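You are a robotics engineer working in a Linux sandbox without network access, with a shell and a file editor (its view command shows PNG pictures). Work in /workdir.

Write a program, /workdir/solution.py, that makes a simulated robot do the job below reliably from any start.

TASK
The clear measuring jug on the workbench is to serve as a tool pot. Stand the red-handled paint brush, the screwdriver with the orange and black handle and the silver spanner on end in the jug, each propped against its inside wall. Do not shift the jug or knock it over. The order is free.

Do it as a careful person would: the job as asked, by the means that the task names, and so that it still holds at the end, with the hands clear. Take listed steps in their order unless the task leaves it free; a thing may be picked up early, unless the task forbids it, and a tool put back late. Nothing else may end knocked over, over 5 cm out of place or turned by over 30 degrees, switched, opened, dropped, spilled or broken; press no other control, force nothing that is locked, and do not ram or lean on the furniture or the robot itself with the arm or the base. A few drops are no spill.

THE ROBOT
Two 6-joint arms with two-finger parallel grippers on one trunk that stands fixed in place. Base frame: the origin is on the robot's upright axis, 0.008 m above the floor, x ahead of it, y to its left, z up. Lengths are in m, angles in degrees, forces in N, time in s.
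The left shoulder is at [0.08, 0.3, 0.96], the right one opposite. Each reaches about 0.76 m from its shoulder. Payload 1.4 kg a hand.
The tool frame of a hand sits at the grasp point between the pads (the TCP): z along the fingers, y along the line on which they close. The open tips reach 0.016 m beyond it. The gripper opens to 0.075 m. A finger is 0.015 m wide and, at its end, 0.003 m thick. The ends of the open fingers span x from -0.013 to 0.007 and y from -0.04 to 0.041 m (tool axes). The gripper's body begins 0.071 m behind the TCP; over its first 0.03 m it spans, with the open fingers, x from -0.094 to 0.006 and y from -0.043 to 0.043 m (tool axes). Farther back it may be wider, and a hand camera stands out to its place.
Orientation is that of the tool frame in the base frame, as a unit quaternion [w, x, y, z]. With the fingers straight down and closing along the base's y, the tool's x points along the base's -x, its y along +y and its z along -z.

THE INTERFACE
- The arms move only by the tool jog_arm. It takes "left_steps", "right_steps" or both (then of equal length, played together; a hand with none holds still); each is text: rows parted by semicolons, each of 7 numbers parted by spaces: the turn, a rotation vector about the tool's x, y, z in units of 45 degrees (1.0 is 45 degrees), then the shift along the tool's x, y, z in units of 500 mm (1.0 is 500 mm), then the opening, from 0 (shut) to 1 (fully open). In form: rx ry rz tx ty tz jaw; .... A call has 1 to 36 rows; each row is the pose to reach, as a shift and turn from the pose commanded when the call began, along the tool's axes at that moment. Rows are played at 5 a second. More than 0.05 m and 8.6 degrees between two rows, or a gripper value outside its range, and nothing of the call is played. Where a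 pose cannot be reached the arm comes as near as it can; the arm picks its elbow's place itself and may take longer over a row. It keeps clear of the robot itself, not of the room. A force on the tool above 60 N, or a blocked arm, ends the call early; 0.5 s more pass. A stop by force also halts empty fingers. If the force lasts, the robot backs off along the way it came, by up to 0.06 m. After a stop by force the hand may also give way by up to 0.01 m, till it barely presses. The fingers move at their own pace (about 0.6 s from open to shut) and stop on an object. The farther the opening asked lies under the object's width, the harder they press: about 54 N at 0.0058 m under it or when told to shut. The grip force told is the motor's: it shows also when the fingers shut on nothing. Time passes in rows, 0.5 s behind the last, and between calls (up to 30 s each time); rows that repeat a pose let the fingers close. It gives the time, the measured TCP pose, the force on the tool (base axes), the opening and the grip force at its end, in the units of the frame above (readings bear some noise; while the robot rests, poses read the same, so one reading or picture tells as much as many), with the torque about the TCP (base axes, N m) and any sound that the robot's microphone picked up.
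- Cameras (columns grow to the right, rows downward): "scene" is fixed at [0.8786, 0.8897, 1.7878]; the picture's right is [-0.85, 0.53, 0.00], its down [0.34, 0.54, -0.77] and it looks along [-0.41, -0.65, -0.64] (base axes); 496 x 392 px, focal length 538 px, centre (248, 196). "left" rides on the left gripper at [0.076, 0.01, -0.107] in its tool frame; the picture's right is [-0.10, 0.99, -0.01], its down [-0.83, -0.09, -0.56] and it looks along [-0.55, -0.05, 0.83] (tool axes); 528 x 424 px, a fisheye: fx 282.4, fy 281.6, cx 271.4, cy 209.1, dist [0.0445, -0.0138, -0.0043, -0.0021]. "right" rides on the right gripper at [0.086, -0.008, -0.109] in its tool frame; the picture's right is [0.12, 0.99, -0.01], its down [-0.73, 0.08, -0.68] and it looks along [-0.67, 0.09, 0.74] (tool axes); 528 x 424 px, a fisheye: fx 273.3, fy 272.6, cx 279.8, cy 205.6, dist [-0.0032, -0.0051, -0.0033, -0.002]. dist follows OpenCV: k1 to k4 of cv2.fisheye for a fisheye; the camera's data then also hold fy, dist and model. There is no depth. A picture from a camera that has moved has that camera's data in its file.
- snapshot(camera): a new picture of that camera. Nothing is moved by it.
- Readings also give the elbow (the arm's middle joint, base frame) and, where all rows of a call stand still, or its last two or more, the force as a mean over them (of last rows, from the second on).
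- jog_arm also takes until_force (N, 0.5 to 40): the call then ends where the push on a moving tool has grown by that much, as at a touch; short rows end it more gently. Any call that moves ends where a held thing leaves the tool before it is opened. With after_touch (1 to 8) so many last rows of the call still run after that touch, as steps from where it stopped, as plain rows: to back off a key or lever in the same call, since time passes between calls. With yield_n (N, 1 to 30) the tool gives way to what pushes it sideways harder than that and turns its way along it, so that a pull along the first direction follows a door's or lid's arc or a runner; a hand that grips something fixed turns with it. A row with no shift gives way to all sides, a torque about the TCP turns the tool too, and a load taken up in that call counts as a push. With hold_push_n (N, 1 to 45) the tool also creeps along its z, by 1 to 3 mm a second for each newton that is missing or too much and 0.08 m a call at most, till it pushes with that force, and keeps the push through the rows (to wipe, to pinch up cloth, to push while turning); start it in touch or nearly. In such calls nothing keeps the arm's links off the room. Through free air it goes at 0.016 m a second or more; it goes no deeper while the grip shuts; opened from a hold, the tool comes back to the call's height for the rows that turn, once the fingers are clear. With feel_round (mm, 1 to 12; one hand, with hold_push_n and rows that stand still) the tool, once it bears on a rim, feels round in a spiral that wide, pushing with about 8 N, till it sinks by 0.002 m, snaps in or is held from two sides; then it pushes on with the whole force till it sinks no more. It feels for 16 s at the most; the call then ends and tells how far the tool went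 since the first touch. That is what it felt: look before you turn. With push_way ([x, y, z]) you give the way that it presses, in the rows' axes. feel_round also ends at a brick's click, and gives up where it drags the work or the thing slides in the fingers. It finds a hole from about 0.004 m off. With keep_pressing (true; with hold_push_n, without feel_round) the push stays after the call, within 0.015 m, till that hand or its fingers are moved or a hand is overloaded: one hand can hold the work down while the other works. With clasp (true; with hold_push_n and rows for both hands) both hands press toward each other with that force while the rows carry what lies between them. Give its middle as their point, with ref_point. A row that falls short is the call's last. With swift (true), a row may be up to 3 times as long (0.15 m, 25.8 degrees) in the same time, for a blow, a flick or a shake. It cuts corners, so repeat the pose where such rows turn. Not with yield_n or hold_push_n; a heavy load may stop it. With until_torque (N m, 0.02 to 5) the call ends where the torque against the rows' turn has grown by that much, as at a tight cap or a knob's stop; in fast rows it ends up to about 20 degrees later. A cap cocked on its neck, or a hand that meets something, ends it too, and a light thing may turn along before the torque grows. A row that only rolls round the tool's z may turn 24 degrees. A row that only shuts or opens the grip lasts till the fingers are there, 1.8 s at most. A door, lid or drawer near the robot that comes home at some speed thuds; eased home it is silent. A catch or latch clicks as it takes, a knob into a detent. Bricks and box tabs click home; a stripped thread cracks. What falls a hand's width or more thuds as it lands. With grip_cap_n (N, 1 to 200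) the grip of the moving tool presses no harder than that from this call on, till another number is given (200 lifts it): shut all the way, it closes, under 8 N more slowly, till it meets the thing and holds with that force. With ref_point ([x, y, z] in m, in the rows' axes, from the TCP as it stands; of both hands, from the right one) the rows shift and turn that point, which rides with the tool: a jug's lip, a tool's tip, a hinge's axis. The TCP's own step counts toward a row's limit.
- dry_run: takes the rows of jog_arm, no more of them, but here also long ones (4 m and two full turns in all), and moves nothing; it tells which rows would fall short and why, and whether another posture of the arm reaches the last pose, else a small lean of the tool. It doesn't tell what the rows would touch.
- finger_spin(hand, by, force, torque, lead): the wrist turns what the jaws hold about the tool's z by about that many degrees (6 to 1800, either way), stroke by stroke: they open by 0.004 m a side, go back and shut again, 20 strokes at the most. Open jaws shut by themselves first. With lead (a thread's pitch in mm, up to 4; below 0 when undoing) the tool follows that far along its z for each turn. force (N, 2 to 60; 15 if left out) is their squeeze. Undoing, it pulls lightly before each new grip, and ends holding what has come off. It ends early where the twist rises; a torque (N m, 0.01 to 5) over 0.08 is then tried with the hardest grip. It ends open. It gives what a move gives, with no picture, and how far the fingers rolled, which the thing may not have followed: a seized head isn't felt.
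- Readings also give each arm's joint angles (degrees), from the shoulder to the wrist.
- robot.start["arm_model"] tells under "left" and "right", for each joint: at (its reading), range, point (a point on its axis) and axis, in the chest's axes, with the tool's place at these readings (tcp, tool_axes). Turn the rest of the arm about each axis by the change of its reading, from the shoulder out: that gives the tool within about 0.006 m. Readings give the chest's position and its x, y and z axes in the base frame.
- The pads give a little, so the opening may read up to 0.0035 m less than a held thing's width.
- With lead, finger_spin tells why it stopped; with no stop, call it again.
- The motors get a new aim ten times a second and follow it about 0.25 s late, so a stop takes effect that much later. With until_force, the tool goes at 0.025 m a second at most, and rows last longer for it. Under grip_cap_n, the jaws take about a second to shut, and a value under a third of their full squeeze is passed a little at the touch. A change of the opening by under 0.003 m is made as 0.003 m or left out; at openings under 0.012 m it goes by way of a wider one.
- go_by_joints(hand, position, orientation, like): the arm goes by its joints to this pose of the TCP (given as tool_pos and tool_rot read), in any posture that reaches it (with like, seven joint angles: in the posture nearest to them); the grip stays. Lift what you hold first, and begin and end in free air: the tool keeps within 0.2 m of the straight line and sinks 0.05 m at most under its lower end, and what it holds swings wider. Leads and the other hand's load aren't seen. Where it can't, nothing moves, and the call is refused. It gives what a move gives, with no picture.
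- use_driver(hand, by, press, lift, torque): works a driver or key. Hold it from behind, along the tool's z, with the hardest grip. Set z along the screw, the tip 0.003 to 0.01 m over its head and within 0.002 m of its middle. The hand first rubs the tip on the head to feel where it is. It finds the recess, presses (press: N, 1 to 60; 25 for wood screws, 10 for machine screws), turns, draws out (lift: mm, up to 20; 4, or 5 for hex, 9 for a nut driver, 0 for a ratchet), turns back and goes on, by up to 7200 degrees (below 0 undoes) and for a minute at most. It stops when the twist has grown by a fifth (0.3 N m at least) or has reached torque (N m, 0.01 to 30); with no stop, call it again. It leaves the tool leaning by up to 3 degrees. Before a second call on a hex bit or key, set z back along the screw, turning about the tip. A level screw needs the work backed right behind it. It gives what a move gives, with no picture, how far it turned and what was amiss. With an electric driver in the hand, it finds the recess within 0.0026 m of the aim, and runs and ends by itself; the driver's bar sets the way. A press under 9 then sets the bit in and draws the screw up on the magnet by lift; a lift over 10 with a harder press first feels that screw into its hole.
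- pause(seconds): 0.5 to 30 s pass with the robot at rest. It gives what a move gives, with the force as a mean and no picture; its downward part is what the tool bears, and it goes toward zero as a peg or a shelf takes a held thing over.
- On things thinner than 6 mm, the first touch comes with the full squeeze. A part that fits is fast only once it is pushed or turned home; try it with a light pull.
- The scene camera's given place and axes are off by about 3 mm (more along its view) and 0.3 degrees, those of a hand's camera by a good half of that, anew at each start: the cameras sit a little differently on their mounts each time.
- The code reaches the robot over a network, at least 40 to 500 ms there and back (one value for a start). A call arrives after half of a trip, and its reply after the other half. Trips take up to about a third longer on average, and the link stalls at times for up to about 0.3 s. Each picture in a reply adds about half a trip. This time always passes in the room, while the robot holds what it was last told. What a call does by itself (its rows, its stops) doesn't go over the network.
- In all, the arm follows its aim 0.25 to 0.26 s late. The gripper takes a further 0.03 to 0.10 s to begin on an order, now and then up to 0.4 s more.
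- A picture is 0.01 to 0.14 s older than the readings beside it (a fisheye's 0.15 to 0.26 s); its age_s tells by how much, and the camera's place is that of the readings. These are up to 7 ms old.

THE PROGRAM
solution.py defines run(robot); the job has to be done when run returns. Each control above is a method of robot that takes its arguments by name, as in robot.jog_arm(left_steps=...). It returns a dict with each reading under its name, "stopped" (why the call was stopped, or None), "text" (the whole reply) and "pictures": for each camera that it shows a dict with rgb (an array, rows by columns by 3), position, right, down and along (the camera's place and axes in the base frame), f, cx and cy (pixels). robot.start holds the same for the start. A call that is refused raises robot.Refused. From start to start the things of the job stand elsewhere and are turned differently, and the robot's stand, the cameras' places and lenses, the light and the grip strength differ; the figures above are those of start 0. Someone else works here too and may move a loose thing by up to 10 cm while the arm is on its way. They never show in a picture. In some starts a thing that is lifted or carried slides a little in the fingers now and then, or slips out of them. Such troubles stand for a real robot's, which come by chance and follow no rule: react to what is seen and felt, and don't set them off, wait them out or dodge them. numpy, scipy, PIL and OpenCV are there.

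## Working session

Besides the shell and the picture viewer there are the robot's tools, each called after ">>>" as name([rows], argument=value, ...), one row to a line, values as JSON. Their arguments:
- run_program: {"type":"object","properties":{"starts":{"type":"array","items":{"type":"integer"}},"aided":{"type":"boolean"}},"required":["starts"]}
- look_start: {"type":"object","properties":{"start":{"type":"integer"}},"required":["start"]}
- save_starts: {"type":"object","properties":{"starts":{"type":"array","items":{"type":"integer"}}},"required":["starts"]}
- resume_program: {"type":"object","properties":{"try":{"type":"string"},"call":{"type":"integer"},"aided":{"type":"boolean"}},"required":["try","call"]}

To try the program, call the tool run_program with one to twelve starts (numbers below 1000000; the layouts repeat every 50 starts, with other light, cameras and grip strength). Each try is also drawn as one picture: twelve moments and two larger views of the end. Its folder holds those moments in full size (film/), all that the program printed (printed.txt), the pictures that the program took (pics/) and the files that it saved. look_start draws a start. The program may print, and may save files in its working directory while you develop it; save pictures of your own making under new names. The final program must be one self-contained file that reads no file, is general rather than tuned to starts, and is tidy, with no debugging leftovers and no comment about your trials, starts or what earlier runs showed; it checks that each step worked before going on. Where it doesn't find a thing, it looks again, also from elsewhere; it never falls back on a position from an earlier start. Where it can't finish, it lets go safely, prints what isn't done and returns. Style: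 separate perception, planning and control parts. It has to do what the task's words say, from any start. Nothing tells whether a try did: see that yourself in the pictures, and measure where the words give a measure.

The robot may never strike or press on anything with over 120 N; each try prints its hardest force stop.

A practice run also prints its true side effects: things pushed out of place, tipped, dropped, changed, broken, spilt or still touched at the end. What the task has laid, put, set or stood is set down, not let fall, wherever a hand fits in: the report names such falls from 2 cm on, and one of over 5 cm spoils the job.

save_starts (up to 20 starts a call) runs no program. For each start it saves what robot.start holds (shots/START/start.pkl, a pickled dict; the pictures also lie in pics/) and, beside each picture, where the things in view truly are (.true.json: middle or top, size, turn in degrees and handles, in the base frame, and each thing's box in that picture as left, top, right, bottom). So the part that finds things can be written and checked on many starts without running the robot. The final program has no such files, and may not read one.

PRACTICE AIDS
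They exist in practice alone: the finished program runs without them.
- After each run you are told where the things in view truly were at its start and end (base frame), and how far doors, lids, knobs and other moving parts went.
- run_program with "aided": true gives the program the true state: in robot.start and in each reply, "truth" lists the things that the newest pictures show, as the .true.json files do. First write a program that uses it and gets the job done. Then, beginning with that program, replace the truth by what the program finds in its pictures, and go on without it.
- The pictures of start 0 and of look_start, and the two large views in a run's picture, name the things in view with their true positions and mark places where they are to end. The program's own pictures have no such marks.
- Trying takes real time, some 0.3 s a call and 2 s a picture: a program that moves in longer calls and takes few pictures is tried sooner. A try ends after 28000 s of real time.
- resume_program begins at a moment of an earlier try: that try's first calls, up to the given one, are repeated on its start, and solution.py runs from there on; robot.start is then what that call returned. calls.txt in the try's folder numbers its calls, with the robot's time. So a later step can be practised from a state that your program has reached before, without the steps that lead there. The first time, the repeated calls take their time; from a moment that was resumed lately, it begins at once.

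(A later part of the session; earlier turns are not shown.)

```bash
cd /workdir && cat parts/30_view.py parts/40_find.py parts/50_jug.py | grep -vE '^\s*(note|keep)\('
```

```text
# =============================================================================
# Perception: cameras and their calibration
# =============================================================================

class Calibration:
    """Joint offsets, sag and camera mount of one arm: the step from motor readings to true poses."""

    # How far each value may be off: six joints, the camera's turn and place, the sag, and the hand's place at rest.
    SPREAD = np.array([1.0, 0.7, 0.7, 2.5, 2.0, 2.5, 0.15, 0.15, 0.15, 1.2, 1.2, 1.2, 0.3, 2.0, 2.0, 2.0])
    SAG = np.array([0.0, 0.8, 0.8, 3.5, 3.5, 0.0])  # degrees that a joint gives for each metre of the gripper's lever

    def __init__(self, kinematics, rest, mount):
        self.kinematics, self.rest, self.given_mount = kinematics, rest, mount
        self.adopt(np.zeros(len(self.SPREAD)))

    def adopt(self, values):
        self.values = values
        self.mount = Pose(self.given_mount.p + 0.001 * values[9:12], turn(*values[6:9]) @ self.given_mount.R)
        self.shift = self.rest.p + 0.001 * values[13:] - self._bent(self.rest).p

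    def _offsets(self, q):
        k = self.kinematics
        links = k.links(q)
        mass = links[-1].apply(k.wrist - 0.05 * UP)
        levers = [np.cross(mass - link.apply(point), link.R @ axis)[..., 2]
                  for link, point, axis in zip(links, k.points, k.axes)]
        return self.values[:6] + self.SAG * (1.0 + self.values[12]) * np.stack(levers, -1)

    def _bent(self, reading):
        q = self.kinematics.inverse(reading)
        return self.kinematics.forward(q + self._offsets(q))

    def true_pose(self, reading):
        return self._bent(reading).shifted(self.shift)

    def reading_for(self, pose):
        q = self.kinematics.inverse(pose.shifted(-self.shift))
        return self.kinematics.forward(q - self._offsets(q - self.values[:6]))

    def margins(self, pose):
        """How far the joints are from their ends and the arm from full stretch, both truly and as the motors read."""
        k = self.kinematics
        (q, spare), (bent, read_spare) = k.solve(pose), k.solve(pose.shifted(-self.shift))
        both = np.array([q, bent - self.values[:6]])
        return np.minimum(both - k.low, k.high - both).min((0, -1)), np.minimum(spare, read_spare)

    def attainable(self, pose):
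        """A hand pose, leaned outward about its grasp point and drawn in as far as the arm's range demands."""
        outward, leans = pose.p - self.kinematics.points[1], np.arange(0.0, 12.0, 0.1)
        poses = Pose(pose.p, turn(*np.outer(level(azimuth_of(outward) - 90.0), leans)) @ pose.R)
        slack, spare = self.margins(poses)
        best = np.argmax(np.minimum(np.minimum(slack, 1000.0 * spare), 2.0) - 0.5 * leans)
        return poses[best].shifted(min(spare[best] - 0.002, 0.0) * unit(outward))


def camera_pose(picture):
    axes = np.transpose([picture["right"], picture["down"], picture["along"]])
    return Pose(picture["position"], Rotation.from_matrix(axes).as_matrix())


class View:
    """One picture with its lens and pose. Colours are log brightness, log red/green and log green/blue."""

    def __init__(self, picture, calibration=None, opening=FULL_OPENING):
        self.rgb = np.ascontiguousarray(picture["rgb"], np.uint8)
        self.focal = np.array([picture["f"], picture.get("fy", picture["f"])])
        self.centre = np.array([picture["cx"], picture["cy"]]) - 0.5
        self.bend = np.r_[picture["dist"][::-1], 1.0] if picture.get("model") == "fisheye" else None
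        self.pose = camera_pose(picture)
        self.calibration = calibration
        log = np.log(cv2.GaussianBlur(self.rgb.astype(np.float32), (0, 0), 0.7) + 8.0)
        self.colour = np.dstack([log.mean(2), log[..., 0] - log[..., 1], log[..., 1] - log[..., 2]])
        self.free = np.ones(self.rgb.shape[:2], np.float32)
        if calibration:
            self.reading = self.pose @ calibration.given_mount.inverse()
            self.relocate()
            self._mask_own_hand(opening)

    def relocate(self):
        """Take over the arm's present calibration."""
        self.hand = self.calibration.true_pose(self.reading)
        self.pose = self.hand @ self.calibration.mount

    def _mask_own_hand(self, opening):
        rows, cols = np.indices(self.free.shape)
        rim = np.hypot(cols - self.centre[0], rows - self.centre[1]) > 0.85 * self.focal[0]
        hidden = cv2.morphologyEx((rim & (self.rgb.max(2) < 12)).astype(np.uint8), cv2.MORPH_OPEN, np.ones((7, 7)))
        solids = [[(x, y, z) for x in (-0.094, FINGER_FRONT) for y in (-0.045, 0.0, 0.045) for z in (-0.064, -0.14)]]
        for side in (-1, 1):
            for pair in zip(FINGER_SECTIONS, FINGER_SECTIONS[1:]):
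                solids.append([(x, side * (opening / 2 + y), z) for z, back, thick in pair
                               for x in (back, FINGER_FRONT) for y in (0.0, thick)])
        for solid in solids:
            cv2.fillConvexPoly(hidden, cv2.convexHull(self.project(self.hand.apply(solid)).astype(np.int32)), 1)
        self.free[cv2.dilate(hidden, cv2.getStructuringElement(cv2.MORPH_ELLIPSE, (17, 17))) > 0] = 0.0

    def project(self, points):
        x, y, z = np.moveaxis(self.pose.local(points), -1, 0)
        if self.bend is None:
            scale = 1.0 / np.maximum(z, 1e-3)
        else:
            radius = np.hypot(x, y) + 1e-9
            angle = np.minimum(np.arctan2(radius, z), 1.4)
            scale = np.where(angle < 1.25, angle * np.polyval(self.bend, angle * angle), 2.0) / radius
        return np.stack([x * scale, y * scale], -1) * self.focal + self.centre

    def rays(self, pixels):
        """Unit rays in the camera's axes."""
        xy = (np.asarray(pixels, float) - self.centre) / self.focal
        radius = np.linalg.norm(xy, axis=-1, keepdims=True) + 1e-9
        if self.bend is None:
            angle = np.arctan(radius)
        else:
            table = np.linspace(0.0, 1.25, 500)
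            angle = np.interp(radius, table * np.polyval(self.bend, table * table), table)
        return np.concatenate([xy * np.sin(angle) / radius, np.cos(angle)], -1)

    def sample(self, image, points):
        """An image's values where points of the room show, and whether they are in free view."""
        return self.read(image, self.project(points))

    def read(self, image, pixels):
        shape = pixels.shape[:-1]
        pixels = pixels.reshape(-1, 2).astype(np.float32)
        count = len(pixels)
        pixels = np.resize(pixels, (-(-count // 256), 256, 2))
        values, seen = (cv2.remap(layer, pixels, None, cv2.INTER_LINEAR) for layer in (image, self.free))
        values = values.reshape(-1, *image.shape[2:])[:count].reshape(shape + image.shape[2:])
        return values, seen.ravel()[:count].reshape(shape) > 0.99

    @cached_property
    def hues(self):
        return hues_of(self.colour)

    @cached_property
    def edges(self):
        """Cosine and sine of twice the direction of the edge at each pixel, scaled by how clear it is."""
        down, right = np.gradient(self.colour * np.float32([1.0, 1.5, 1.5]), axis=(0, 1))
        xx, yy, xy = (cv2.GaussianBlur(np.sum(a * b, 2), (0, 0), 0.5)
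                      for a, b in ((right, right), (down, down), (right, down)))
        power = xx + yy
        scale = 0.5 * power + cv2.GaussianBlur(power, (0, 0), 3.0) + 2.0 * np.median(power)
        return np.dstack([yy - xx, -2.0 * xy]) / scale[..., None]

    def crispness(self, strokes):
        """How well sets of strokes, each given by its two ends in the room, lie on edges of the picture."""
        ends = self.project(strokes)
        edges, seen = self.read(self.edges, ends.mean(-2))
        x, y = np.moveaxis(unit(ends[..., 1, :] - ends[..., 0, :]), -1, 0)
        return np.mean(seen * (edges[..., 0] * (x * x - y * y) + edges[..., 1] * 2.0 * x * y - 0.1), -1)

    def keep_changes(self, earlier):
        """Damp what an earlier picture from the same place already showed."""
        change = self.colour - earlier.colour
        change -= np.median(change[self.free > 0], 0)
        size = np.linalg.norm(cv2.GaussianBlur(change, (0, 0), 0.8) * [1.0, 2.5, 2.5], axis=-1)
        fresh = ramp(size, 0.05, 0.25).astype(np.float32)
        self.hues = self.hues * fresh[..., None]
        self.edges = self.edges * cv2.dilate(fresh, np.ones((5, 5)))[..., None]
        return self

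    @cached_property
    def features(self):
        grey = cv2.cvtColor(self.rgb, cv2.COLOR_RGB2GRAY)
        mask = cv2.erode(self.free.astype(np.uint8), np.ones((9, 9)))
        points, marks = cv2.SIFT_create(1500, contrastThreshold=0.01).detectAndCompute(grey, mask)
        if marks is None:
            return np.zeros((0, 3)), np.zeros((0, 128))
        return self.rays(np.array([point.pt for point in points]) - 0.25), unit(np.sqrt(marks)).astype(np.float32)


def match_views(first, second):
    """Pairs of rays that show the same spot in two views."""
    (rays_a, marks_a), (rays_b, marks_b) = first.features, second.features
    none = np.zeros((0, 3)), np.zeros((0, 3))
    if min(len(rays_a), len(rays_b)) < 12 or np.linalg.norm(first.pose.p - second.pose.p) < 0.03:
        return none
    distance = np.sqrt(np.maximum(2.0 - 2.0 * marks_a @ marks_b.T, 0.0))
    nearest, runner_up = np.partition(distance, 1, axis=1)[:, :2].T
    partner = distance.argmin(1)
    good = (nearest < 0.8 * runner_up) & (distance.argmin(0)[partner] == np.arange(len(partner)))
    a, b = rays_a[good], rays_b[partner[good]]
    if len(a) < 12:
        return none
    fits = cv2.findEssentialMat(a[:, :2] / a[:, 2:], b[:, :2] / b[:, 2:], np.eye(3), cv2.RANSAC, 0.999, 0.007)[1]
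    if fits is None or np.count_nonzero(fits) < 12:
        return none
    return a[fits.ravel() > 0], b[fits.ravel() > 0]


def calibrate(views, calibrations):
    """Fit the arms' calibrations so that the views agree and the bench top is level. Gives the top's height."""
    pairs = [(i, j, *match_views(views[i], views[j])) for i in range(len(views)) for j in range(i)]
    first, second = (np.concatenate([np.full(len(pair[2]), pair[k]) for pair in pairs]) for k in (0, 1))
    rays_a, rays_b = (np.concatenate([pair[k] for pair in pairs]) for k in (2, 3))
    crossing = np.array([views[i].calibration is not views[j].calibration for i, j in zip(first, second)])
    if len(first) < 100:
        return None
    spread = np.concatenate([calibration.SPREAD for calibration in calibrations])
    pixel = 1.0 / views[0].focal[0]
    readings = Pose([view.reading.p for view in views], [view.reading.R for view in views])

    def triangulate(x):
        """Miss of each ray pair in pixels, its meeting point, and pixels per metre of that point's height."""
        p, R = np.empty_like(readings.p), np.empty_like(readings.R)
        for calibration, values in zip(calibrations, x[:-1].reshape(len(calibrations), -1)):
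            calibration.adopt(values)
            own = [view.calibration is calibration for view in views]
            cameras = calibration.true_pose(readings[own]) @ calibration.mount
            p[own], R[own] = cameras.p, cameras.R
        a, b = np.einsum("nij,nj->ni", R[first], rays_a), np.einsum("nij,nj->ni", R[second], rays_b)
        base, normal = p[second] - p[first], np.cross(a, b)
        off_a, off_b = np.cross(base, a), np.cross(base, b)
        miss = np.sum(off_a * b, 1) / np.sqrt(np.sum(off_a ** 2 + off_b ** 2, 1)) / pixel
        sine = np.linalg.norm(normal, axis=1) + 1e-6
        far_a, far_b = np.sum(off_b * normal, 1) / sine ** 2, np.sum(off_a * normal, 1) / sine ** 2
        point = (p[first] + far_a[:, None] * a + p[second] + far_b[:, None] * b) / 2
        gain = sine / (np.hypot(far_a * b[:, 2], far_b * a[:, 2]) + 0.02) / pixel
        return miss, point, gain

    def solve(x, flat, scales):
        def residuals(y):
            miss, point, gain = triangulate(y)
            return np.r_[miss, ((point[:, 2] - 0.001 * y[-1]) * gain)[flat]]

        prior = np.r_[(2.0 / spread) ** 2, 1e-9]
        for scale in scales:
            r = residuals(x)
            J = np.transpose([(residuals(x + step) - r) / 1e-3 for step in 1e-3 * np.eye(len(x))])
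            weight = 1.0 / (1.0 + (r / scale) ** 2) ** 2
            x = x - np.linalg.solve(J.T @ (J * weight[:, None]) + np.diag(prior), J.T @ (weight * r) + prior * x)
        return x

    x = solve(np.zeros(len(spread) + 1), [], (30, 15, 8, 4, 2, 1.5, 1.5))
    for band, scales in ((0.012, (6, 3, 2)), (0.006, (1.5, 1.2, 1.2))):
        miss, point, gain = triangulate(x)
        sharp = (np.abs(miss) < 2.0) & (gain > 100.0) & (point[:, 2] < readings.p[:, 2].min())
        heights = np.sort(point[sharp, 2])
        if len(heights) < 30:
            return None
        crowd = np.searchsorted(heights, heights + 0.003) - np.searchsorted(heights, heights - 0.003)
        x[-1] = 1000.0 * heights[crowd.argmax()]
        x = solve(x, sharp & (np.abs(point[:, 2] - 0.001 * x[-1]) < band), scales)
    shared = np.count_nonzero(crossing & (np.abs(triangulate(x)[0]) < 2.0))
    for view in views:
        view.relocate()
    return 0.001 * x[-1] if shared >= 40 else None


# =============================================================================
# Perception: the bench and the tools
# =============================================================================

def hues_of(colour):
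    """How red, orange, dark and steel-grey colours are that are given relative to the bench's wood."""
    bright, red, yellow = np.moveaxis(colour, -1, 0)
    warmth = red + yellow
    return np.stack([ramp(red - 0.5 * yellow, 0.15, 0.55),
                     ramp(warmth, 0.08, 0.40) * ramp(red, 0.05, 0.22) * ramp(red - yellow, 0.75, 0.50),
                     ramp(bright, -0.15, -0.80) * ramp(warmth, 0.10, -0.10),
                     ramp(warmth, 0.05, -0.35)], -1)


def tool_evidence(tool, poses, view):
    """For a batch of poses: how well each station stands out in its own colour, and whether it is in view."""
    spine = poses.apply(vector(tool.stations, 0.0, 0.0))
    across = unit(np.cross(poses.R[:, :, 0], poses.p - view.pose.p))
    share = np.einsum("ni,nij->nj", across, poses.R)
    half = np.hypot(share[:, 1:2] * tool.width, share[:, 2:] * tool.thickness)
    offsets = np.maximum(half[..., None] + [-0.0045, -0.002, 0.002, 0.005], 0.0)[:, :, None] * [[-1.0], [1.0]]
    values, seen = view.sample(view.hues, spine[:, :, None, None] + offsets[..., None] * across[:, None, None, None])
    values = np.take_along_axis(values, tool.hues[None, :, None, None, None], -1)[..., 0]
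    contrast = values[..., :2].mean((2, 3)) - values[..., 2:].mean(3).max(2)
    return np.where(tool.solid, contrast, -np.maximum(contrast, 0.0)), seen.all((2, 3))


def likeness(tool, poses, views):
    """For a batch of poses: the tool's contrast, as a mean over its colours that needs all of them."""
    groups = (tool.hues[:, None] == np.unique(tool.hues)).astype(float)
    total = count = 0.0
    for view in views:
        contrast, seen = tool_evidence(tool, poses, view)
        total, count = total + (contrast * seen) @ groups, count + seen @ groups
    merit, weight = np.arcsinh(5.0 * total / np.maximum(count, 1.0)), count / groups.sum(0)
    return np.sinh(np.mean(merit * weight, 1) / np.maximum(weight.mean(1), 0.4)) / 5.0


def crispness(tool, poses, view):
    return view.crispness(tool.outline(poses, view.pose.p))


class BenchMap:
    """The bench top as seen from above, put together from several views."""

    CELL = 0.0025

    def __init__(self, views, height, low=(0.22, -0.66), high=(0.86, 0.66)):
        self.low = np.array(low)
        x, y = np.meshgrid(*(np.arange(a, b, self.CELL) for a, b in zip(low, high)), indexing="ij")
        self.points = np.dstack([x, y, np.full_like(x, height)])
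        self.layers = np.full((len(views), *self.points.shape), np.inf, np.float32)
        for view, layer in zip(views, self.layers):
            colour, seen = view.sample(view.colour, self.points)
            seen &= unit(view.pose.p - self.points)[..., 2] > 0.4
            layer[seen] = colour[seen]
        self.count = np.isfinite(self.layers[..., 0]).sum(0)
        self.colour = self.quantile(self.layers, 0.5)

    def quantile(self, layers, share):
        rank = np.round(share * np.maximum(self.count - 1, 0)).astype(int)
        return np.nan_to_num(np.take_along_axis(np.sort(layers, 0), rank[None, ..., None], 0)[0], posinf=0.0)

    def guesses(self, tool):
        """Places and yaws at which the map looks most like the tool."""
        hues = cv2.GaussianBlur(hues_of(self.colour), (0, 0), 1.0)
        margin = int(0.15 / self.CELL)
        rows, cols = self.count.shape
        padded = np.pad(np.moveaxis(hues, -1, 0), ((0, 0), (margin, margin), (margin, margin)))

        def at(hue, offset):
            i, j = margin + np.round(offset[:2] / self.CELL).astype(int)
            return padded[hue, i:i + rows, j:j + cols]

        best, yaws = np.full((rows, cols), -np.inf), np.zeros((rows, cols))
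        for yaw in np.arange(0.0, 360.0, 4.0):
            along, across, parts = level(yaw), level(yaw + 90.0), {}
            for k in np.flatnonzero(tool.solid)[1::3]:
                middle, side, hue = tool.stations[k] * along, (tool.width[k] + 0.007) * across, tool.hues[k]
                parts.setdefault(hue, []).append(
                    at(hue, middle) - np.maximum(at(hue, middle + side), at(hue, middle - side)))
            total = sum(np.arcsinh(5.0 * sum(part) / len(part)) for part in parts.values())
            yaws[total > best] = yaw
            best = np.maximum(best, total)
        peaks = np.nonzero(best == ndimage.maximum_filter(best, 15))
        top = tuple(index[np.argsort(-best[peaks])[:4]] for index in peaks)
        return np.c_[self.points[top][:, :2], yaws[top]]


def clearest(tool, pose, views):
    """The three views that show a lying tool best."""
    shown = [view.sample(view.free, pose.apply(tool.balls[:, :3]))[1].mean() for view in views]
    sharp = [unit(view.pose.p - pose.p)[2] / np.linalg.norm(view.pose.p - pose.p) for view in views]
    return [views[k] for k in np.argsort(-np.multiply(shown, sharp))[:3]]


def find_lying(tool, views, bench, expected=None):
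    """The pose in which a tool most likely lies on the bench, and how well its colours and edges fit there."""
    bounds = {} if expected is None else {"low": expected.p[:2] - 0.25, "high": expected.p[:2] + 0.25}
    guesses = [tool.lying(*guess, bench) for guess in BenchMap(views, bench + tool.height, **bounds).guesses(tool)]
    fits = []
    for guess in guesses + ([expected] if expected else []):
        best_views = clearest(tool, guess, views)
        x = climb(lambda x: likeness(tool, nudged(guess, x), best_views), np.zeros(3), [0.004, 0.004, 2.0], 6, 40)[0]
        for flip in (0.0, 180.0) if len(set(tool.hues)) == 1 else (0.0,):
            fits.append(sharpen(tool, nudged(guess, x + [0.0, 0.0, flip]), best_views, 0.024, 0.001))
    pose, value = max(fits, key=lambda fit: fit[1])
    return pose, value


def nudged(pose, x):
    """A lying tool's pose moved along it, across it and round the upright."""
    return pose @ Pose(vector(x[..., 0], x[..., 1], 0.0), turn(0, 0, x[..., 2]))


def sharpen(tool, rough, views, along, across):
    """Fit a lying tool's edges within about so far along and across a rough pose. Gives the pose and its score."""
    def score(x):
        return np.mean([crispness(tool, nudged(rough, x), view) for view in views], 0)

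    starts = [[a, b, yaw] for a in np.linspace(-along, along, 25) for b in np.linspace(-across, across, 9)
              for yaw in ((-2.0, 0.0, 2.0) if across > 0.002 else (0.0,))]
    x, value = climb(score, starts, [0.002, 0.001, 0.8], 6, 40)
    return nudged(rough, x), value + 0.5 * likeness(tool, nudged(rough, x[None]), views)[0]


def find_propped(tool, flat, earlier, view):
    """The pose of a tool that lies on something, from a new view and earlier ones in which it seemed to lie flat."""
    views, length = clearest(tool, flat, earlier), tool.foot - tool.head
    eye = flat.local(views[0].pose.p)

    def poses(x):
        head, foot = np.abs(x[..., 3]), np.abs(x[..., 4])
        pitch = np.degrees((head - foot) / length)
        return nudged(flat, x) @ Pose(vector(0.0, 0.0, (head + foot) / 2), turn(0, pitch, 0))

    def score(x):
        return np.mean([crispness(tool, poses(x), each) for each in views], 0) + crispness(tool, poses(x), view)

    starts = [[*eye[:2] / eye[2] * (head + foot) / 2, np.degrees(eye[1] / eye[2] * (foot - head) / length), head, foot]
              for head in np.linspace(0.0, 0.04, 17) for foot in np.linspace(0.0, 0.04, 17)]
    return poses(climb(score, starts, [0.002, 0.002, 0.8, 0.003, 0.003], 10, 80)[0])


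def find_held(tool, seat, own, other):
    """The tool's pose between the fingers, where it may have slid and swung, and how well its edges fit there.

    own is a view from the hand that holds it, other one from the other hand, whose calibration may differ a little.
    """
    def seats(x):
        return Pose(x[..., :3] + PADS, turn(0.0, x[..., 3], x[..., 4])) @ seat.shifted(-PADS)

    def score(x):
        poses = own.hand @ seats(x)
        return (crispness(tool, poses, own)
                + 0.7 * crispness(tool, poses.shifted(x[:, 5:] @ other.pose.R[:, :2].T), other)
                - 0.01 * np.sum(np.hypot(x / [0.008, 0.002, 0.004, 12.0, 2.0, 0.003, 0.003], 0.5) - 0.5, 1))

    starts = [[slide, 0.0, depth, swing, 0.0, 0.0, 0.0] for slide in np.linspace(-0.024, 0.024, 17)
              for depth in (-0.004, 0.0, 0.004) for swing in range(-44, 45, 2)]
    spread = [0.002, 0.0007, 0.002, 2.0, 0.7, 0.003, 0.003]
    x, value = max((climb(score, start, spread, 10, 120) for start in (starts, np.zeros(7))), key=lambda fit: fit[1])
    return seats(x), value


def find_standing(tool, jug, views, expected=None):
    """The pose in which a tool most likely stands in the jug, and how well its colours and edges fit there."""
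    def poses(x):
        foot = jug.floor + vector(x[..., 0], x[..., 1], x[..., 5])
        return tool.standing(foot, jug.mouth + vector(x[..., 2], x[..., 3], 0.0) - foot, x[..., 4])

    def score(x):
        beyond = np.maximum(np.hypot(x[:, [0, 2]], x[:, [1, 3]]) - [0.047, 0.058], 0.0)
        return (np.mean([crispness(tool, poses(x), view) for view in views], 0) + 0.5 * likeness(tool, poses(x), views)
                - 0.01 * np.sum((np.c_[beyond, x[:, 5]] / 0.005) ** 2, 1))

    feet = [(x, y) for x in np.linspace(-0.045, 0.045, 11) for y in np.linspace(-0.045, 0.045, 11)
            if np.hypot(x, y) < 0.048]
    starts = np.array([[*foot, *(0.055 - tool.height) * level(azimuth)[:2], azimuth, 0.0]
                       for azimuth in range(0, 360, 6) for foot in feet])
    sides = sorted(((side, score(side)) for side in np.split(starts, 12)), key=lambda side: -side[1].max())
    groups = [side[np.argsort(-values)[:8]] for side, values in sides[:4]]
    if expected is not None:
        foot = tool.foot_at(expected) - jug.floor
        gate = foot + (Jug.HEIGHT - Jug.FLOOR) * expected.R[:, 0] / expected.R[2, 0]
        groups.append([*foot[:2], *gate[:2], azimuth_of(expected.R[:, 2]), 0.0])
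    fits = [climb(score, group, [0.005, 0.005, 0.004, 0.004, 25.0, 0.003], 10, 90) for group in groups]
    x, value = max(fits, key=lambda fit: fit[1])
    return poses(x), value


def wood_colour(views, bench):
    """The commonest colour at the bench's height, as one camera shows it."""
    chart = BenchMap(views, bench)
    colours = chart.colour[chart.count >= 3]
    colours = colours[colours[:, 1:].sum(1) > np.quantile(colours[:, 1:].sum(1), 0.35)]
    mode = np.median(colours, 0)
    for _ in range(8):
        mode = np.median(colours[np.linalg.norm(colours[:, 1:] - mode[1:], axis=1) < 0.07], 0)
    return mode


class Bench:
    """The bench top's height, its outline and the clutter on it."""

    CLUTTER_HEIGHT = 0.045

    def __init__(self, views, height, known):
        """known gives the distance of points from the things that do not count as clutter."""
        chart = BenchMap(views, height)
        self.height, self.low = height, chart.low
        wood = (chart.quantile(chart.layers[..., 1:].sum(-1, keepdims=True), 0.1)[..., 0] > -0.09) & (chart.count > 1)
        patches = ndimage.label(ndimage.binary_opening(wood, np.ones((9, 9))))[0]
        sizes = np.bincount(patches.ravel(), minlength=2)
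        wide = (patches > 0) & (sizes[patches] > 0.25 * sizes[1:].max()) | (known(chart.points) < -0.014)
        top = np.zeros(wood.shape, np.uint8)
        cv2.fillConvexPoly(top, cv2.convexHull(np.argwhere(wide)[:, ::-1].astype(np.int32)), 1)
        self._inside = chart.CELL * (ndimage.distance_transform_edt(top) - ndimage.distance_transform_edt(1 - top))
        odd = np.abs(ndimage.gaussian_filter(chart.colour[..., 1:].sum(-1), 1.0) + 0.01) > 0.125
        clutter = odd & (self._inside > 0.03) & (known(chart.points) > 0.0)
        self._room = chart.CELL * (ndimage.distance_transform_edt(~clutter) - ndimage.distance_transform_edt(clutter))

    def _look_up(self, table, points):
        cells = np.clip((points[..., :2] - self.low) / BenchMap.CELL + 0.5, 0, np.array(table.shape) - 1).astype(int)
        return table[cells[..., 0], cells[..., 1]]

    def inside(self, points):
        """How far points lie within the top's outline."""
        return self._look_up(self._inside, points)

    def room(self, points):
        """Distance from the clutter."""
        above = np.maximum(points[..., 2] - self.height - self.CLUTTER_HEIGHT, 0.0)
        beside = self._look_up(self._room, points)
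        return np.where(above > 0.0, np.sqrt(np.maximum(beside, 0.0) ** 2 + above ** 2), beside)


# =============================================================================
# Perception: the jug
# =============================================================================

def faint(step, limit):
    """Keeps small colour steps, as clear plastic makes them, and fades out the large ones of solid things."""
    return step / limit * np.exp(0.5 - 0.5 * (step / limit) ** 2)


def jug_outline(bases, view):
    """Lines of points on jugs' outlines: the two sides, the foot and the rim."""
    sight = view.pose.p - bases
    graze = np.degrees(np.arccos(np.minimum(Jug.radius(sight[:, 2]) / np.hypot(sight[:, 0], sight[:, 1]), 0.9)))
    along, ones = np.linspace(-1.0, 1.0, 16), np.ones(16)
    heights = np.array([0.07 + 0.062 * along, 0.07 - 0.062 * along, 0.003 * ones, Jug.HEIGHT * ones])[..., None]
    azimuths = azimuth_of(sight)[:, None, None] + graze[:, None, None] * [ones, -ones, 0.9 * along, 2.0 * along]
    return bases[:, None, None] + Jug.radius(heights) * level(azimuths) + heights * UP


def jug_likeness(bases, views, blur=1.0):
    """How well a grey tint with a dark seam and crisp edges fits the outline of jugs at these places."""
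    total = count = 0.0
    offsets = 0.0055 * blur * np.array([[-1.0], [0.0], [1.0]]) - 0.0025
    for view in views:
        lines = jug_outline(bases, view)
        outward = unit(np.cross(lines - view.pose.p, np.gradient(lines, axis=2)))
        colour, seen = view.sample(view.colour, lines[:, :3, :, None] + offsets * outward[:, :3, :, None])
        bright, warmth, seen = colour[..., 0], colour[..., 1:] @ [0.6, 1.4], seen.all(-1)
        tint = faint(warmth[..., 2] - warmth[..., 0], 0.12)
        seam = faint((bright[..., 0] + bright[..., 2]) / 2 - bright[..., 1], 0.20)
        clear = np.exp(-0.5 * ((bright[..., 2] - bright[..., 0]) / 0.3) ** 2)
        edges = view.crispness(np.stack([lines[:, :, :-1], lines[:, :, 1:]], 3)).mean(1)
        total = total + np.mean(seen * clear * (0.25 * tint + 0.35 * seam), (1, 2)) + 0.8 / blur ** 2 * edges
        count = count + seen.mean((1, 2))
    return total / np.maximum(count, 0.4 + 0.2 * len(views))


def find_jug(views, bench, near=None):
    """Where the jug most likely stands, and its likeness there."""
    low, high = ((0.32, -0.42), (0.78, 0.42)) if near is None else (near[:2] - 0.13, near[:2] + 0.13)
    x, y = np.meshgrid(*(np.arange(a, b, 0.007) for a, b in zip(low, high)))
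    places = np.c_[x.ravel(), y.ravel()]

    def score(xy, blur=1.0):
        return jug_likeness(np.c_[xy, np.full(len(xy), bench)], views, blur)

    coarse = np.concatenate([score(part, 2.0) for part in np.array_split(places, 1 + len(places) // 500)])
    peaks = np.flatnonzero(coarse == ndimage.maximum_filter(coarse.reshape(x.shape), 9).ravel())
    starts = [*places[peaks[np.argsort(-coarse[peaks])[:4]]]] + ([] if near is None else [near[:2]])
    fits = [climb(score, start, [0.005, 0.005], rounds=6, count=40) for start in starts]
    place, value = max(fits, key=lambda fit: fit[1] + 0.15 * (near is not None and np.hypot(*fit[0] - near[:2]) < 0.01))
    return np.r_[place, bench], value


def find_handle(base, views):
    """Azimuth of the jug's handle, or None where no direction stands out."""
    azimuths = np.arange(0.0, 360.0, 2.0)
    points = base + Jug.HANDLE[:, :1] * level(azimuths)[:, None] + Jug.HANDLE[:, 1:] * UP
    total = count = 0.0
    for view in views:
        across = unit(np.cross(np.gradient(points, axis=1), points - view.pose.p))
        colour, seen = view.sample(view.colour, np.stack([points - 0.014 * across, points, points + 0.014 * across]))
        warmth, seen = colour[..., 1:].sum(-1), seen.all(0)
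        strip = faint(warmth[0] - warmth[1], 0.08) + faint(warmth[2] - warmth[1], 0.08)
        total, count = total + np.sum(seen * strip, 1) / 2, count + seen.sum(1)
    value = total / np.maximum(count, 30)
    best = azimuths[value.argmax()]
    lead = value.max() - value[np.abs(wrap(azimuths - best)) > 20.0].max()
    return best if lead > 0.1 else None
```

>>> run_program(starts=[346,443,505,612,719,824])

```text
start 346: the program ran to its end; ended at 641 s after 408 calls; force stops 0; side effects: none; picture: runs/036_start346/film.png
truly, at the start (base frame, m): paint brush middle [0.698, 0.016, 0.872], turned -90.0 degrees; measuring jug middle [0.588, 0.204, 0.937], turned -99.0 degrees; cross screwdriver middle [0.54, -0.129, 0.879], turned 93.0 degrees; spanner middle [0.59, 0.386, 0.868], turned -171.0 degrees; pine block middle [0.749, -0.214, 0.886], turned -119.0 degrees; thick screw middle [0.777, 0.419, 0.867], turned 27.0 degrees; sanding block middle [0.816, 0.221, 0.879], turned -2.0 degrees; thick screw middle [0.732, 0.562, 0.867], turned -71.0 degrees
truly, at the end (base frame, m): paint brush middle [0.553, 0.204, 0.975], turned 31.0 degrees; measuring jug middle [0.588, 0.205, 0.937], turned -99.0 degrees; cross screwdriver middle [0.588, 0.208, 0.954], turned 101.0 degrees; spanner middle [0.619, 0.231, 0.95], turned -164.0 degrees; thick screw middle [0.746, 0.477, 0.867], turned -20.0 degrees; driver chuck middle [0.837, 0.46, 1.054], turned to 0.0 degrees (shut 0.0, open 360.0); thick screw middle [0.777, 0.419, 0.867], turned 27.0 degrees; thick screw middle [0.732, 0.562, 0.867], turned -71.0 degrees; steel plate middle [0.819, -0.03, 0.868], turned -97.0 degrees; sanding block middle [0.816, 0.221, 0.879], turned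 -2.0 degrees; pine block middle [0.749, -0.214, 0.886], turned -119.0 degrees; bench charger plug middle [0.866, 0.116, 0.871], turned -87.0 degrees; bench battery charger middle [0.858, 0.335, 0.889], turned -84.0 degrees; driver trigger middle [0.904, 0.472, 1.01], slid to -0.0 (shut 0.0, open 0.007)
truly, parts that move: driver chuck turns from 0 (shut) to 360 (open) degrees: 0 at the start, 0 to 0 on the way, 0 at the end; driver trigger slides from 0 (shut) to 7 (open) mm: -0 at the start, -0 to -0 on the way, -0 at the end; right workbench drawer slides from 0 (shut) to 515 (open) mm: 0 at the start, 0 to 0 on the way, 0 at the end; bench grinder switch turns from -7 (shut) to 7 (open) degrees: -7 at the start, -7 to -7 on the way, -7 at the end; bench grinder wheels turns from 0 (shut) to 180 (open) degrees: 0 at the start, 0 to 0 on the way, 0 at the end; middle workbench drawer slides from 0 (shut) to 515 (open) mm: 0 at the start, 0 to 0 on the way, 0 at the end; right started screw slides from 0 (shut) to 22 (open) mm: 0 at the start, 0 to 0 on the way, 0 at the end; middle started screw slides from 0 (shut) to 22 (open) mm: 0 at the start, 0 to 0 on the way, 0 at the end
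paint brush: the right arm was stopped (stopped in row 7 (right hand): the held thing left the tool; the commanded pose is now the measured one)
paint brush: the right arm was stopped (stopped in row 5 (right hand): the held thing left the tool; the commanded pose is now the measured one)
spanner: the left arm was stopped (stopped in row 8 (left hand): the held thing left the tool; the commanded pose is now the measured one)
spanner: the left arm was stopped (stopped in row 9 (left hand): the held thing left the tool; the commanded pose is now the measured one)
All three tools stand in the jug

start 443: the program ran to its end; ended at 473 s after 340 calls; force stops 0; side effects: none; picture: runs/036_start443/film.png
truly, at the start (base frame, m): paint brush middle [0.641, -0.141, 0.868], turned -74.0 degrees; measuring jug middle [0.585, 0.106, 0.932], turned 27.0 degrees; cross screwdriver middle [0.52, -0.229, 0.875], turned -90.0 degrees; spanner middle [0.712, 0.237, 0.864], turned -163.0 degrees; thick screw middle [0.768, 0.317, 0.863], turned -6.0 degrees; thick screw middle [0.778, 0.413, 0.863], turned 2.0 degrees; pine block middle [0.786, -0.286, 0.882], turned -101.0 degrees; sanding block middle [0.795, 0.114, 0.875], turned 2.0 degrees
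truly, at the end (base frame, m): paint brush middle [0.551, 0.069, 0.967], turned 46.0 degrees; measuring jug middle [0.588, 0.105, 0.932], turned 31.0 degrees; cross screwdriver middle [0.602, 0.093, 0.965], turned 171.0 degrees; spanner middle [0.555, 0.133, 0.949], turned -60.0 degrees; steel plate middle [0.822, -0.091, 0.864], turned -94.0 degrees; sanding block middle [0.795, 0.114, 0.875], turned 2.0 degrees; thick screw middle [0.768, 0.317, 0.863], turned -6.0 degrees
truly, parts that move: driver chuck turns from 0 (shut) to 360 (open) degrees: 0 at the start, 0 to 0 on the way, 0 at the end; right started screw slides from 0 (shut) to 22 (open) mm: 0 at the start, 0 to 0 on the way, 0 at the end; driver trigger slides from 0 (shut) to 7 (open) mm: -0 at the start, -0 to -0 on the way, -0 at the end; right workbench drawer slides from 0 (shut) to 515 (open) mm: 0 at the start, 0 to 0 on the way, 0 at the end; bench grinder switch turns from -7 (shut) to 7 (open) degrees: -7 at the start, -7 to -7 on the way, -7 at the end; driver pack gauge button slides from 0 (shut) to 2 (open) mm: -0 at the start, -0 to -0 on the way, -0 at the end; bench grinder wheels turns from 0 (shut) to 180 (open) degrees: 0 at the start, 0 to 0 on the way, 0 at the end; middle workbench drawer slides from 0 (shut) to 515 (open) mm: 0 at the start, 0 to 0 on the way, 0 at the end
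All three tools stand in the jug

start 505: the program ran to its end; ended at 391 s after 291 calls; force stops 0; side effects: none; picture: runs/036_start505/film.png
truly, at the start (base frame, m): paint brush middle [0.54, -0.341, 0.859], turned 90.0 degrees; measuring jug middle [0.46, -0.037, 0.923], turned -142.0 degrees; cross screwdriver middle [0.459, -0.266, 0.866], turned -91.0 degrees; spanner middle [0.496, 0.136, 0.854], turned 155.0 degrees; thick screw middle [0.586, 0.238, 0.853], turned -70.0 degrees; thick screw middle [0.592, 0.331, 0.853], turned -92.0 degrees; thick screw middle [0.626, 0.176, 0.853], turned 81.0 degrees; middle workbench drawer middle [0.655, 0.233, 0.71], slid to 0.0 (shut 0.0, open 0.515); middle started screw middle [0.659, 0.493, 0.907], slid to 0.0 (shut 0.0, open 0.022); left started screw middle [0.656, 0.563, 0.907], slid to 0.0 (shut 0.0, open 0.022); bench battery charger middle [0.733, 0.117, 0.875], turned -79.0 degrees; driver chuck middle [0.757, 0.272, 1.04], turned to 0.0 degrees (shut 0.0, open 360.0); sanding block middle [0.686, 0.006, 0.865], turned -5.0 degrees; pine block middle [0.672, -0.465, 0.872], turned -123.0 degrees; dark steel offcut middle [0.813, 0.43, 0.854], turned -94.0 degrees; driver trigger middle [0.825, 0.278, 0.996], slid to -0.0 (shut 0.0, open 0.007)
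truly, at the end (base frame, m): paint brush middle [0.464, -0.064, 0.959], turned 76.0 degrees; measuring jug middle [0.461, -0.037, 0.923], turned -143.0 degrees; cross screwdriver middle [0.476, -0.018, 0.944], turned -173.0 degrees; spanner middle [0.451, 0.007, 0.939], turned -68.0 degrees; steel plate middle [0.673, -0.236, 0.854], turned -101.0 degrees; thick screw middle [0.586, 0.238, 0.853], turned -70.0 degrees; thick screw middle [0.626, 0.176, 0.853], turned 81.0 degrees; sanding block middle [0.686, 0.006, 0.865], turned -5.0 degrees; bench charger plug middle [0.728, -0.079, 0.857], turned -87.0 degrees
truly, parts that move: middle workbench drawer slides from 0 (shut) to 515 (open) mm: 0 at the start, 0 to 0 on the way, 0 at the end; middle started screw slides from 0 (shut) to 22 (open) mm: 0 at the start, 0 to 0 on the way, 0 at the end; left started screw slides from 0 (shut) to 22 (open) mm: 0 at the start, 0 to 0 on the way, 0 at the end; driver chuck turns from 0 (shut) to 360 (open) degrees: 0 at the start, 0 to 0 on the way, 0 at the end; driver trigger slides from 0 (shut) to 7 (open) mm: -0 at the start, -0 to -0 on the way, -0 at the end; right started screw slides from 0 (shut) to 22 (open) mm: 0 at the start, 0 to 0 on the way, 0 at the end; driver pack gauge button slides from 0 (shut) to 2 (open) mm: -0 at the start, -0 to -0 on the way, -0 at the end; right workbench drawer slides from 0 (shut) to 515 (open) mm: 0 at the start, 0 to 0 on the way, 0 at the end
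screwdriver: the right arm was stopped (stopped in row 8 (right hand): the held thing left the tool; the commanded pose is now the measured one)
All three tools stand in the jug

start 612: the program ran to its end; ended at 274 s after 199 calls; force stops 0; side effects: none; picture: runs/036_start612/film.png
truly, at the start (base frame, m): paint brush middle [0.49, -0.21, 0.86], turned 120.0 degrees; measuring jug middle [0.474, 0.022, 0.924], turned -70.0 degrees; cross screwdriver middle [0.336, -0.23, 0.867], turned -102.0 degrees; spanner middle [0.472, 0.277, 0.855], turned -116.0 degrees; thick screw middle [0.597, 0.37, 0.854], turned -63.0 degrees; pine block middle [0.585, -0.424, 0.873], turned -66.0 degrees; thick screw middle [0.632, 0.243, 0.854], turned -31.0 degrees; steel plate middle [0.618, -0.184, 0.855], turned -149.0 degrees; thick screw middle [0.707, 0.284, 0.854], turned 19.0 degrees; right started screw middle [0.69, 0.457, 0.908], slid to 0.0 (shut 0.0, open 0.022); bench battery charger middle [0.716, 0.143, 0.876], turned -88.0 degrees; sanding block middle [0.65, 0.037, 0.866], turned 4.0 degrees; wire brush middle [0.753, -0.335, 0.871], turned -83.0 degrees; middle started screw middle [0.697, 0.527, 0.908], slid to 0.0 (shut 0.0, open 0.022); driver chuck middle [0.748, 0.251, 1.041], turned to 0.0 degrees (shut 0.0, open 360.0); bench charger plug middle [0.724, -0.065, 0.858], turned -86.0 degrees
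truly, at the end (base frame, m): paint brush middle [0.46, -0.005, 0.963], turned 69.0 degrees; measuring jug middle [0.474, 0.022, 0.924], turned -70.0 degrees; cross screwdriver middle [0.494, 0.039, 0.955], turned -165.0 degrees; spanner middle [0.448, 0.077, 0.94], turned -82.0 degrees; steel plate middle [0.618, -0.184, 0.855], turned -149.0 degrees; sanding block middle [0.65, 0.037, 0.866], turned 4.0 degrees; thick screw middle [0.632, 0.243, 0.854], turned -31.0 degrees; bench charger plug middle [0.724, -0.065, 0.858], turned -86.0 degrees; pine block middle [0.585, -0.424, 0.873], turned -66.0 degrees
truly, parts that move: right started screw slides from 0 (shut) to 22 (open) mm: 0 at the start, 0 to 0 on the way, 0 at the end; middle started screw slides from 0 (shut) to 22 (open) mm: 0 at the start, 0 to 0 on the way, 0 at the end; driver chuck turns from 0 (shut) to 360 (open) degrees: 0 at the start, 0 to 0 on the way, 0 at the end; driver trigger slides from 0 (shut) to 7 (open) mm: -0 at the start, -0 to -0 on the way, -0 at the end; left started screw slides from 0 (shut) to 22 (open) mm: 0 at the start, 0 to 0 on the way, 0 at the end; driver pack gauge button slides from 0 (shut) to 2 (open) mm: -0 at the start, -0 to -0 on the way, -0 at the end; right workbench drawer slides from 0 (shut) to 515 (open) mm: 0 at the start, 0 to 0 on the way, 0 at the end; bench grinder switch turns from -7 (shut) to 7 (open) degrees: -7 at the start, -7 to -7 on the way, -7 at the end
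All three tools stand in the jug

start 719: the program ran to its end; ended at 329 s after 223 calls; force stops 0; side effects: none; picture: runs/036_start719/film.png
truly, at the start (base frame, m): paint brush middle [0.557, -0.147, 0.864], turned 72.0 degrees; measuring jug middle [0.514, 0.076, 0.928], turned -177.0 degrees; cross screwdriver middle [0.446, -0.224, 0.871], turned 98.0 degrees; spanner middle [0.496, 0.3, 0.859], turned -126.0 degrees; thick screw middle [0.649, 0.318, 0.858], turned -18.0 degrees; thick screw middle [0.647, 0.403, 0.858], turned -122.0 degrees; thick screw middle [0.707, 0.39, 0.858], turned -40.0 degrees; pine block middle [0.736, -0.351, 0.877], turned -122.0 degrees; middle workbench drawer middle [0.693, 0.34, 0.715], slid to 0.0 (shut 0.0, open 0.515); steel plate middle [0.729, -0.135, 0.859], turned -111.0 degrees; bench battery charger middle [0.769, 0.222, 0.88], turned -80.0 degrees; right started screw middle [0.703, 0.53, 0.912], slid to 0.0 (shut 0.0, open 0.022); sanding block middle [0.735, 0.106, 0.87], turned 2.0 degrees; driver chuck middle [0.759, 0.329, 1.045], turned to 0.0 degrees (shut 0.0, open 360.0); right workbench drawer middle [0.707, -0.123, 0.715], slid to 0.0 (shut 0.0, open 0.515); middle started screw middle [0.7, 0.6, 0.912], slid to 0.0 (shut 0.0, open 0.022)
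truly, at the end (base frame, m): paint brush middle [0.528, 0.041, 0.963], turned 83.0 degrees; measuring jug middle [0.513, 0.076, 0.928], turned -177.0 degrees; cross screwdriver middle [0.535, 0.078, 0.947], turned -175.0 degrees; spanner middle [0.501, 0.109, 0.945], turned -70.0 degrees; steel plate middle [0.729, -0.135, 0.859], turned -111.0 degrees; thick screw middle [0.649, 0.318, 0.858], turned -18.0 degrees; bench charger plug middle [0.761, 0.027, 0.862], turned -88.0 degrees; sanding block middle [0.735, 0.106, 0.87], turned 2.0 degrees; driver chuck middle [0.759, 0.329, 1.045], turned to 0.0 degrees (shut 0.0, open 360.0)
truly, parts that move: middle workbench drawer slides from 0 (shut) to 515 (open) mm: 0 at the start, 0 to 0 on the way, 0 at the end; right started screw slides from 0 (shut) to 22 (open) mm: 0 at the start, 0 to 0 on the way, 0 at the end; driver chuck turns from 0 (shut) to 360 (open) degrees: 0 at the start, 0 to 0 on the way, 0 at the end; right workbench drawer slides from 0 (shut) to 515 (open) mm: 0 at the start, 0 to 0 on the way, 0 at the end; middle started screw slides from 0 (shut) to 22 (open) mm: 0 at the start, 0 to 0 on the way, 0 at the end; driver trigger slides from 0 (shut) to 7 (open) mm: -0 at the start, -0 to -0 on the way, -0 at the end; driver pack gauge button slides from 0 (shut) to 2 (open) mm: -0 at the start, -0 to -0 on the way, -0 at the end; bench grinder switch turns from -7 (shut) to 7 (open) degrees: -7 at the start, -7 to -7 on the way, -7 at the end
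screwdriver: the right arm was stopped (stopped in row 7 (right hand): the held thing left the tool; the commanded pose is now the measured one)
All three tools stand in the jug

start 824: the program ran to its end; ended at 431 s after 293 calls; force stops 0; side effects: none; picture: runs/036_start824/film.png
truly, at the start (base frame, m): paint brush middle [0.598, -0.244, 0.873], turned -90.0 degrees; measuring jug middle [0.439, 0.066, 0.937], turned 71.0 degrees; cross screwdriver middle [0.402, -0.253, 0.88], turned -60.0 degrees; spanner middle [0.498, 0.278, 0.868], turned 27.0 degrees; thick screw middle [0.586, 0.391, 0.867], turned -72.0 degrees; thick screw middle [0.63, 0.333, 0.867], turned -24.0 degrees; thick screw middle [0.651, 0.282, 0.867], turned 25.0 degrees; middle workbench drawer middle [0.624, 0.309, 0.724], slid to 0.0 (shut 0.0, open 0.515); right started screw middle [0.629, 0.5, 0.921], slid to 0.0 (shut 0.0, open 0.022); bench battery charger middle [0.704, 0.194, 0.889], turned -79.0 degrees; sanding block middle [0.652, 0.065, 0.879], turned 17.0 degrees; middle started screw middle [0.625, 0.57, 0.921], slid to 0.0 (shut 0.0, open 0.022); driver chuck middle [0.735, 0.363, 1.054], turned to 0.0 degrees (shut 0.0, open 360.0); pine block middle [0.69, -0.383, 0.886], turned -93.0 degrees; steel plate middle [0.687, -0.158, 0.868], turned -87.0 degrees; right workbench drawer middle [0.651, -0.153, 0.724], slid to 0.0 (shut 0.0, open 0.515)
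truly, at the end (base frame, m): paint brush middle [0.43, 0.013, 0.972], turned 86.0 degrees; measuring jug middle [0.438, 0.066, 0.937], turned 71.0 degrees; cross screwdriver middle [0.435, 0.06, 0.958], turned -162.0 degrees; spanner middle [0.411, 0.086, 0.953], turned -63.0 degrees; sanding block middle [0.652, 0.065, 0.879], turned 17.0 degrees; steel plate middle [0.687, -0.158, 0.868], turned -87.0 degrees; bench charger plug middle [0.701, -0.002, 0.871], turned -87.0 degrees
truly, parts that move: middle workbench drawer slides from 0 (shut) to 515 (open) mm: 0 at the start, 0 to 0 on the way, 0 at the end; right started screw slides from 0 (shut) to 22 (open) mm: 0 at the start, 0 to 0 on the way, 0 at the end; middle started screw slides from 0 (shut) to 22 (open) mm: 0 at the start, 0 to 0 on the way, 0 at the end; driver chuck turns from 0 (shut) to 360 (open) degrees: 0 at the start, 0 to 0 on the way, 0 at the end; right workbench drawer slides from 0 (shut) to 515 (open) mm: 0 at the start, 0 to 0 on the way, 0 at the end; driver trigger slides from 0 (shut) to 7 (open) mm: -0 at the start, -0 to -0 on the way, -0 at the end; left started screw slides from 0 (shut) to 22 (open) mm: 0 at the start, 0 to 0 on the way, 0 at the end; driver pack gauge button slides from 0 (shut) to 2 (open) mm: -0 at the start, -0 to -0 on the way, -0 at the end
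paint brush: the right arm was stopped (stopped in row 10 (right hand): the held thing left the tool; the commanded pose is now the measured one)
All three tools stand in the jug
```

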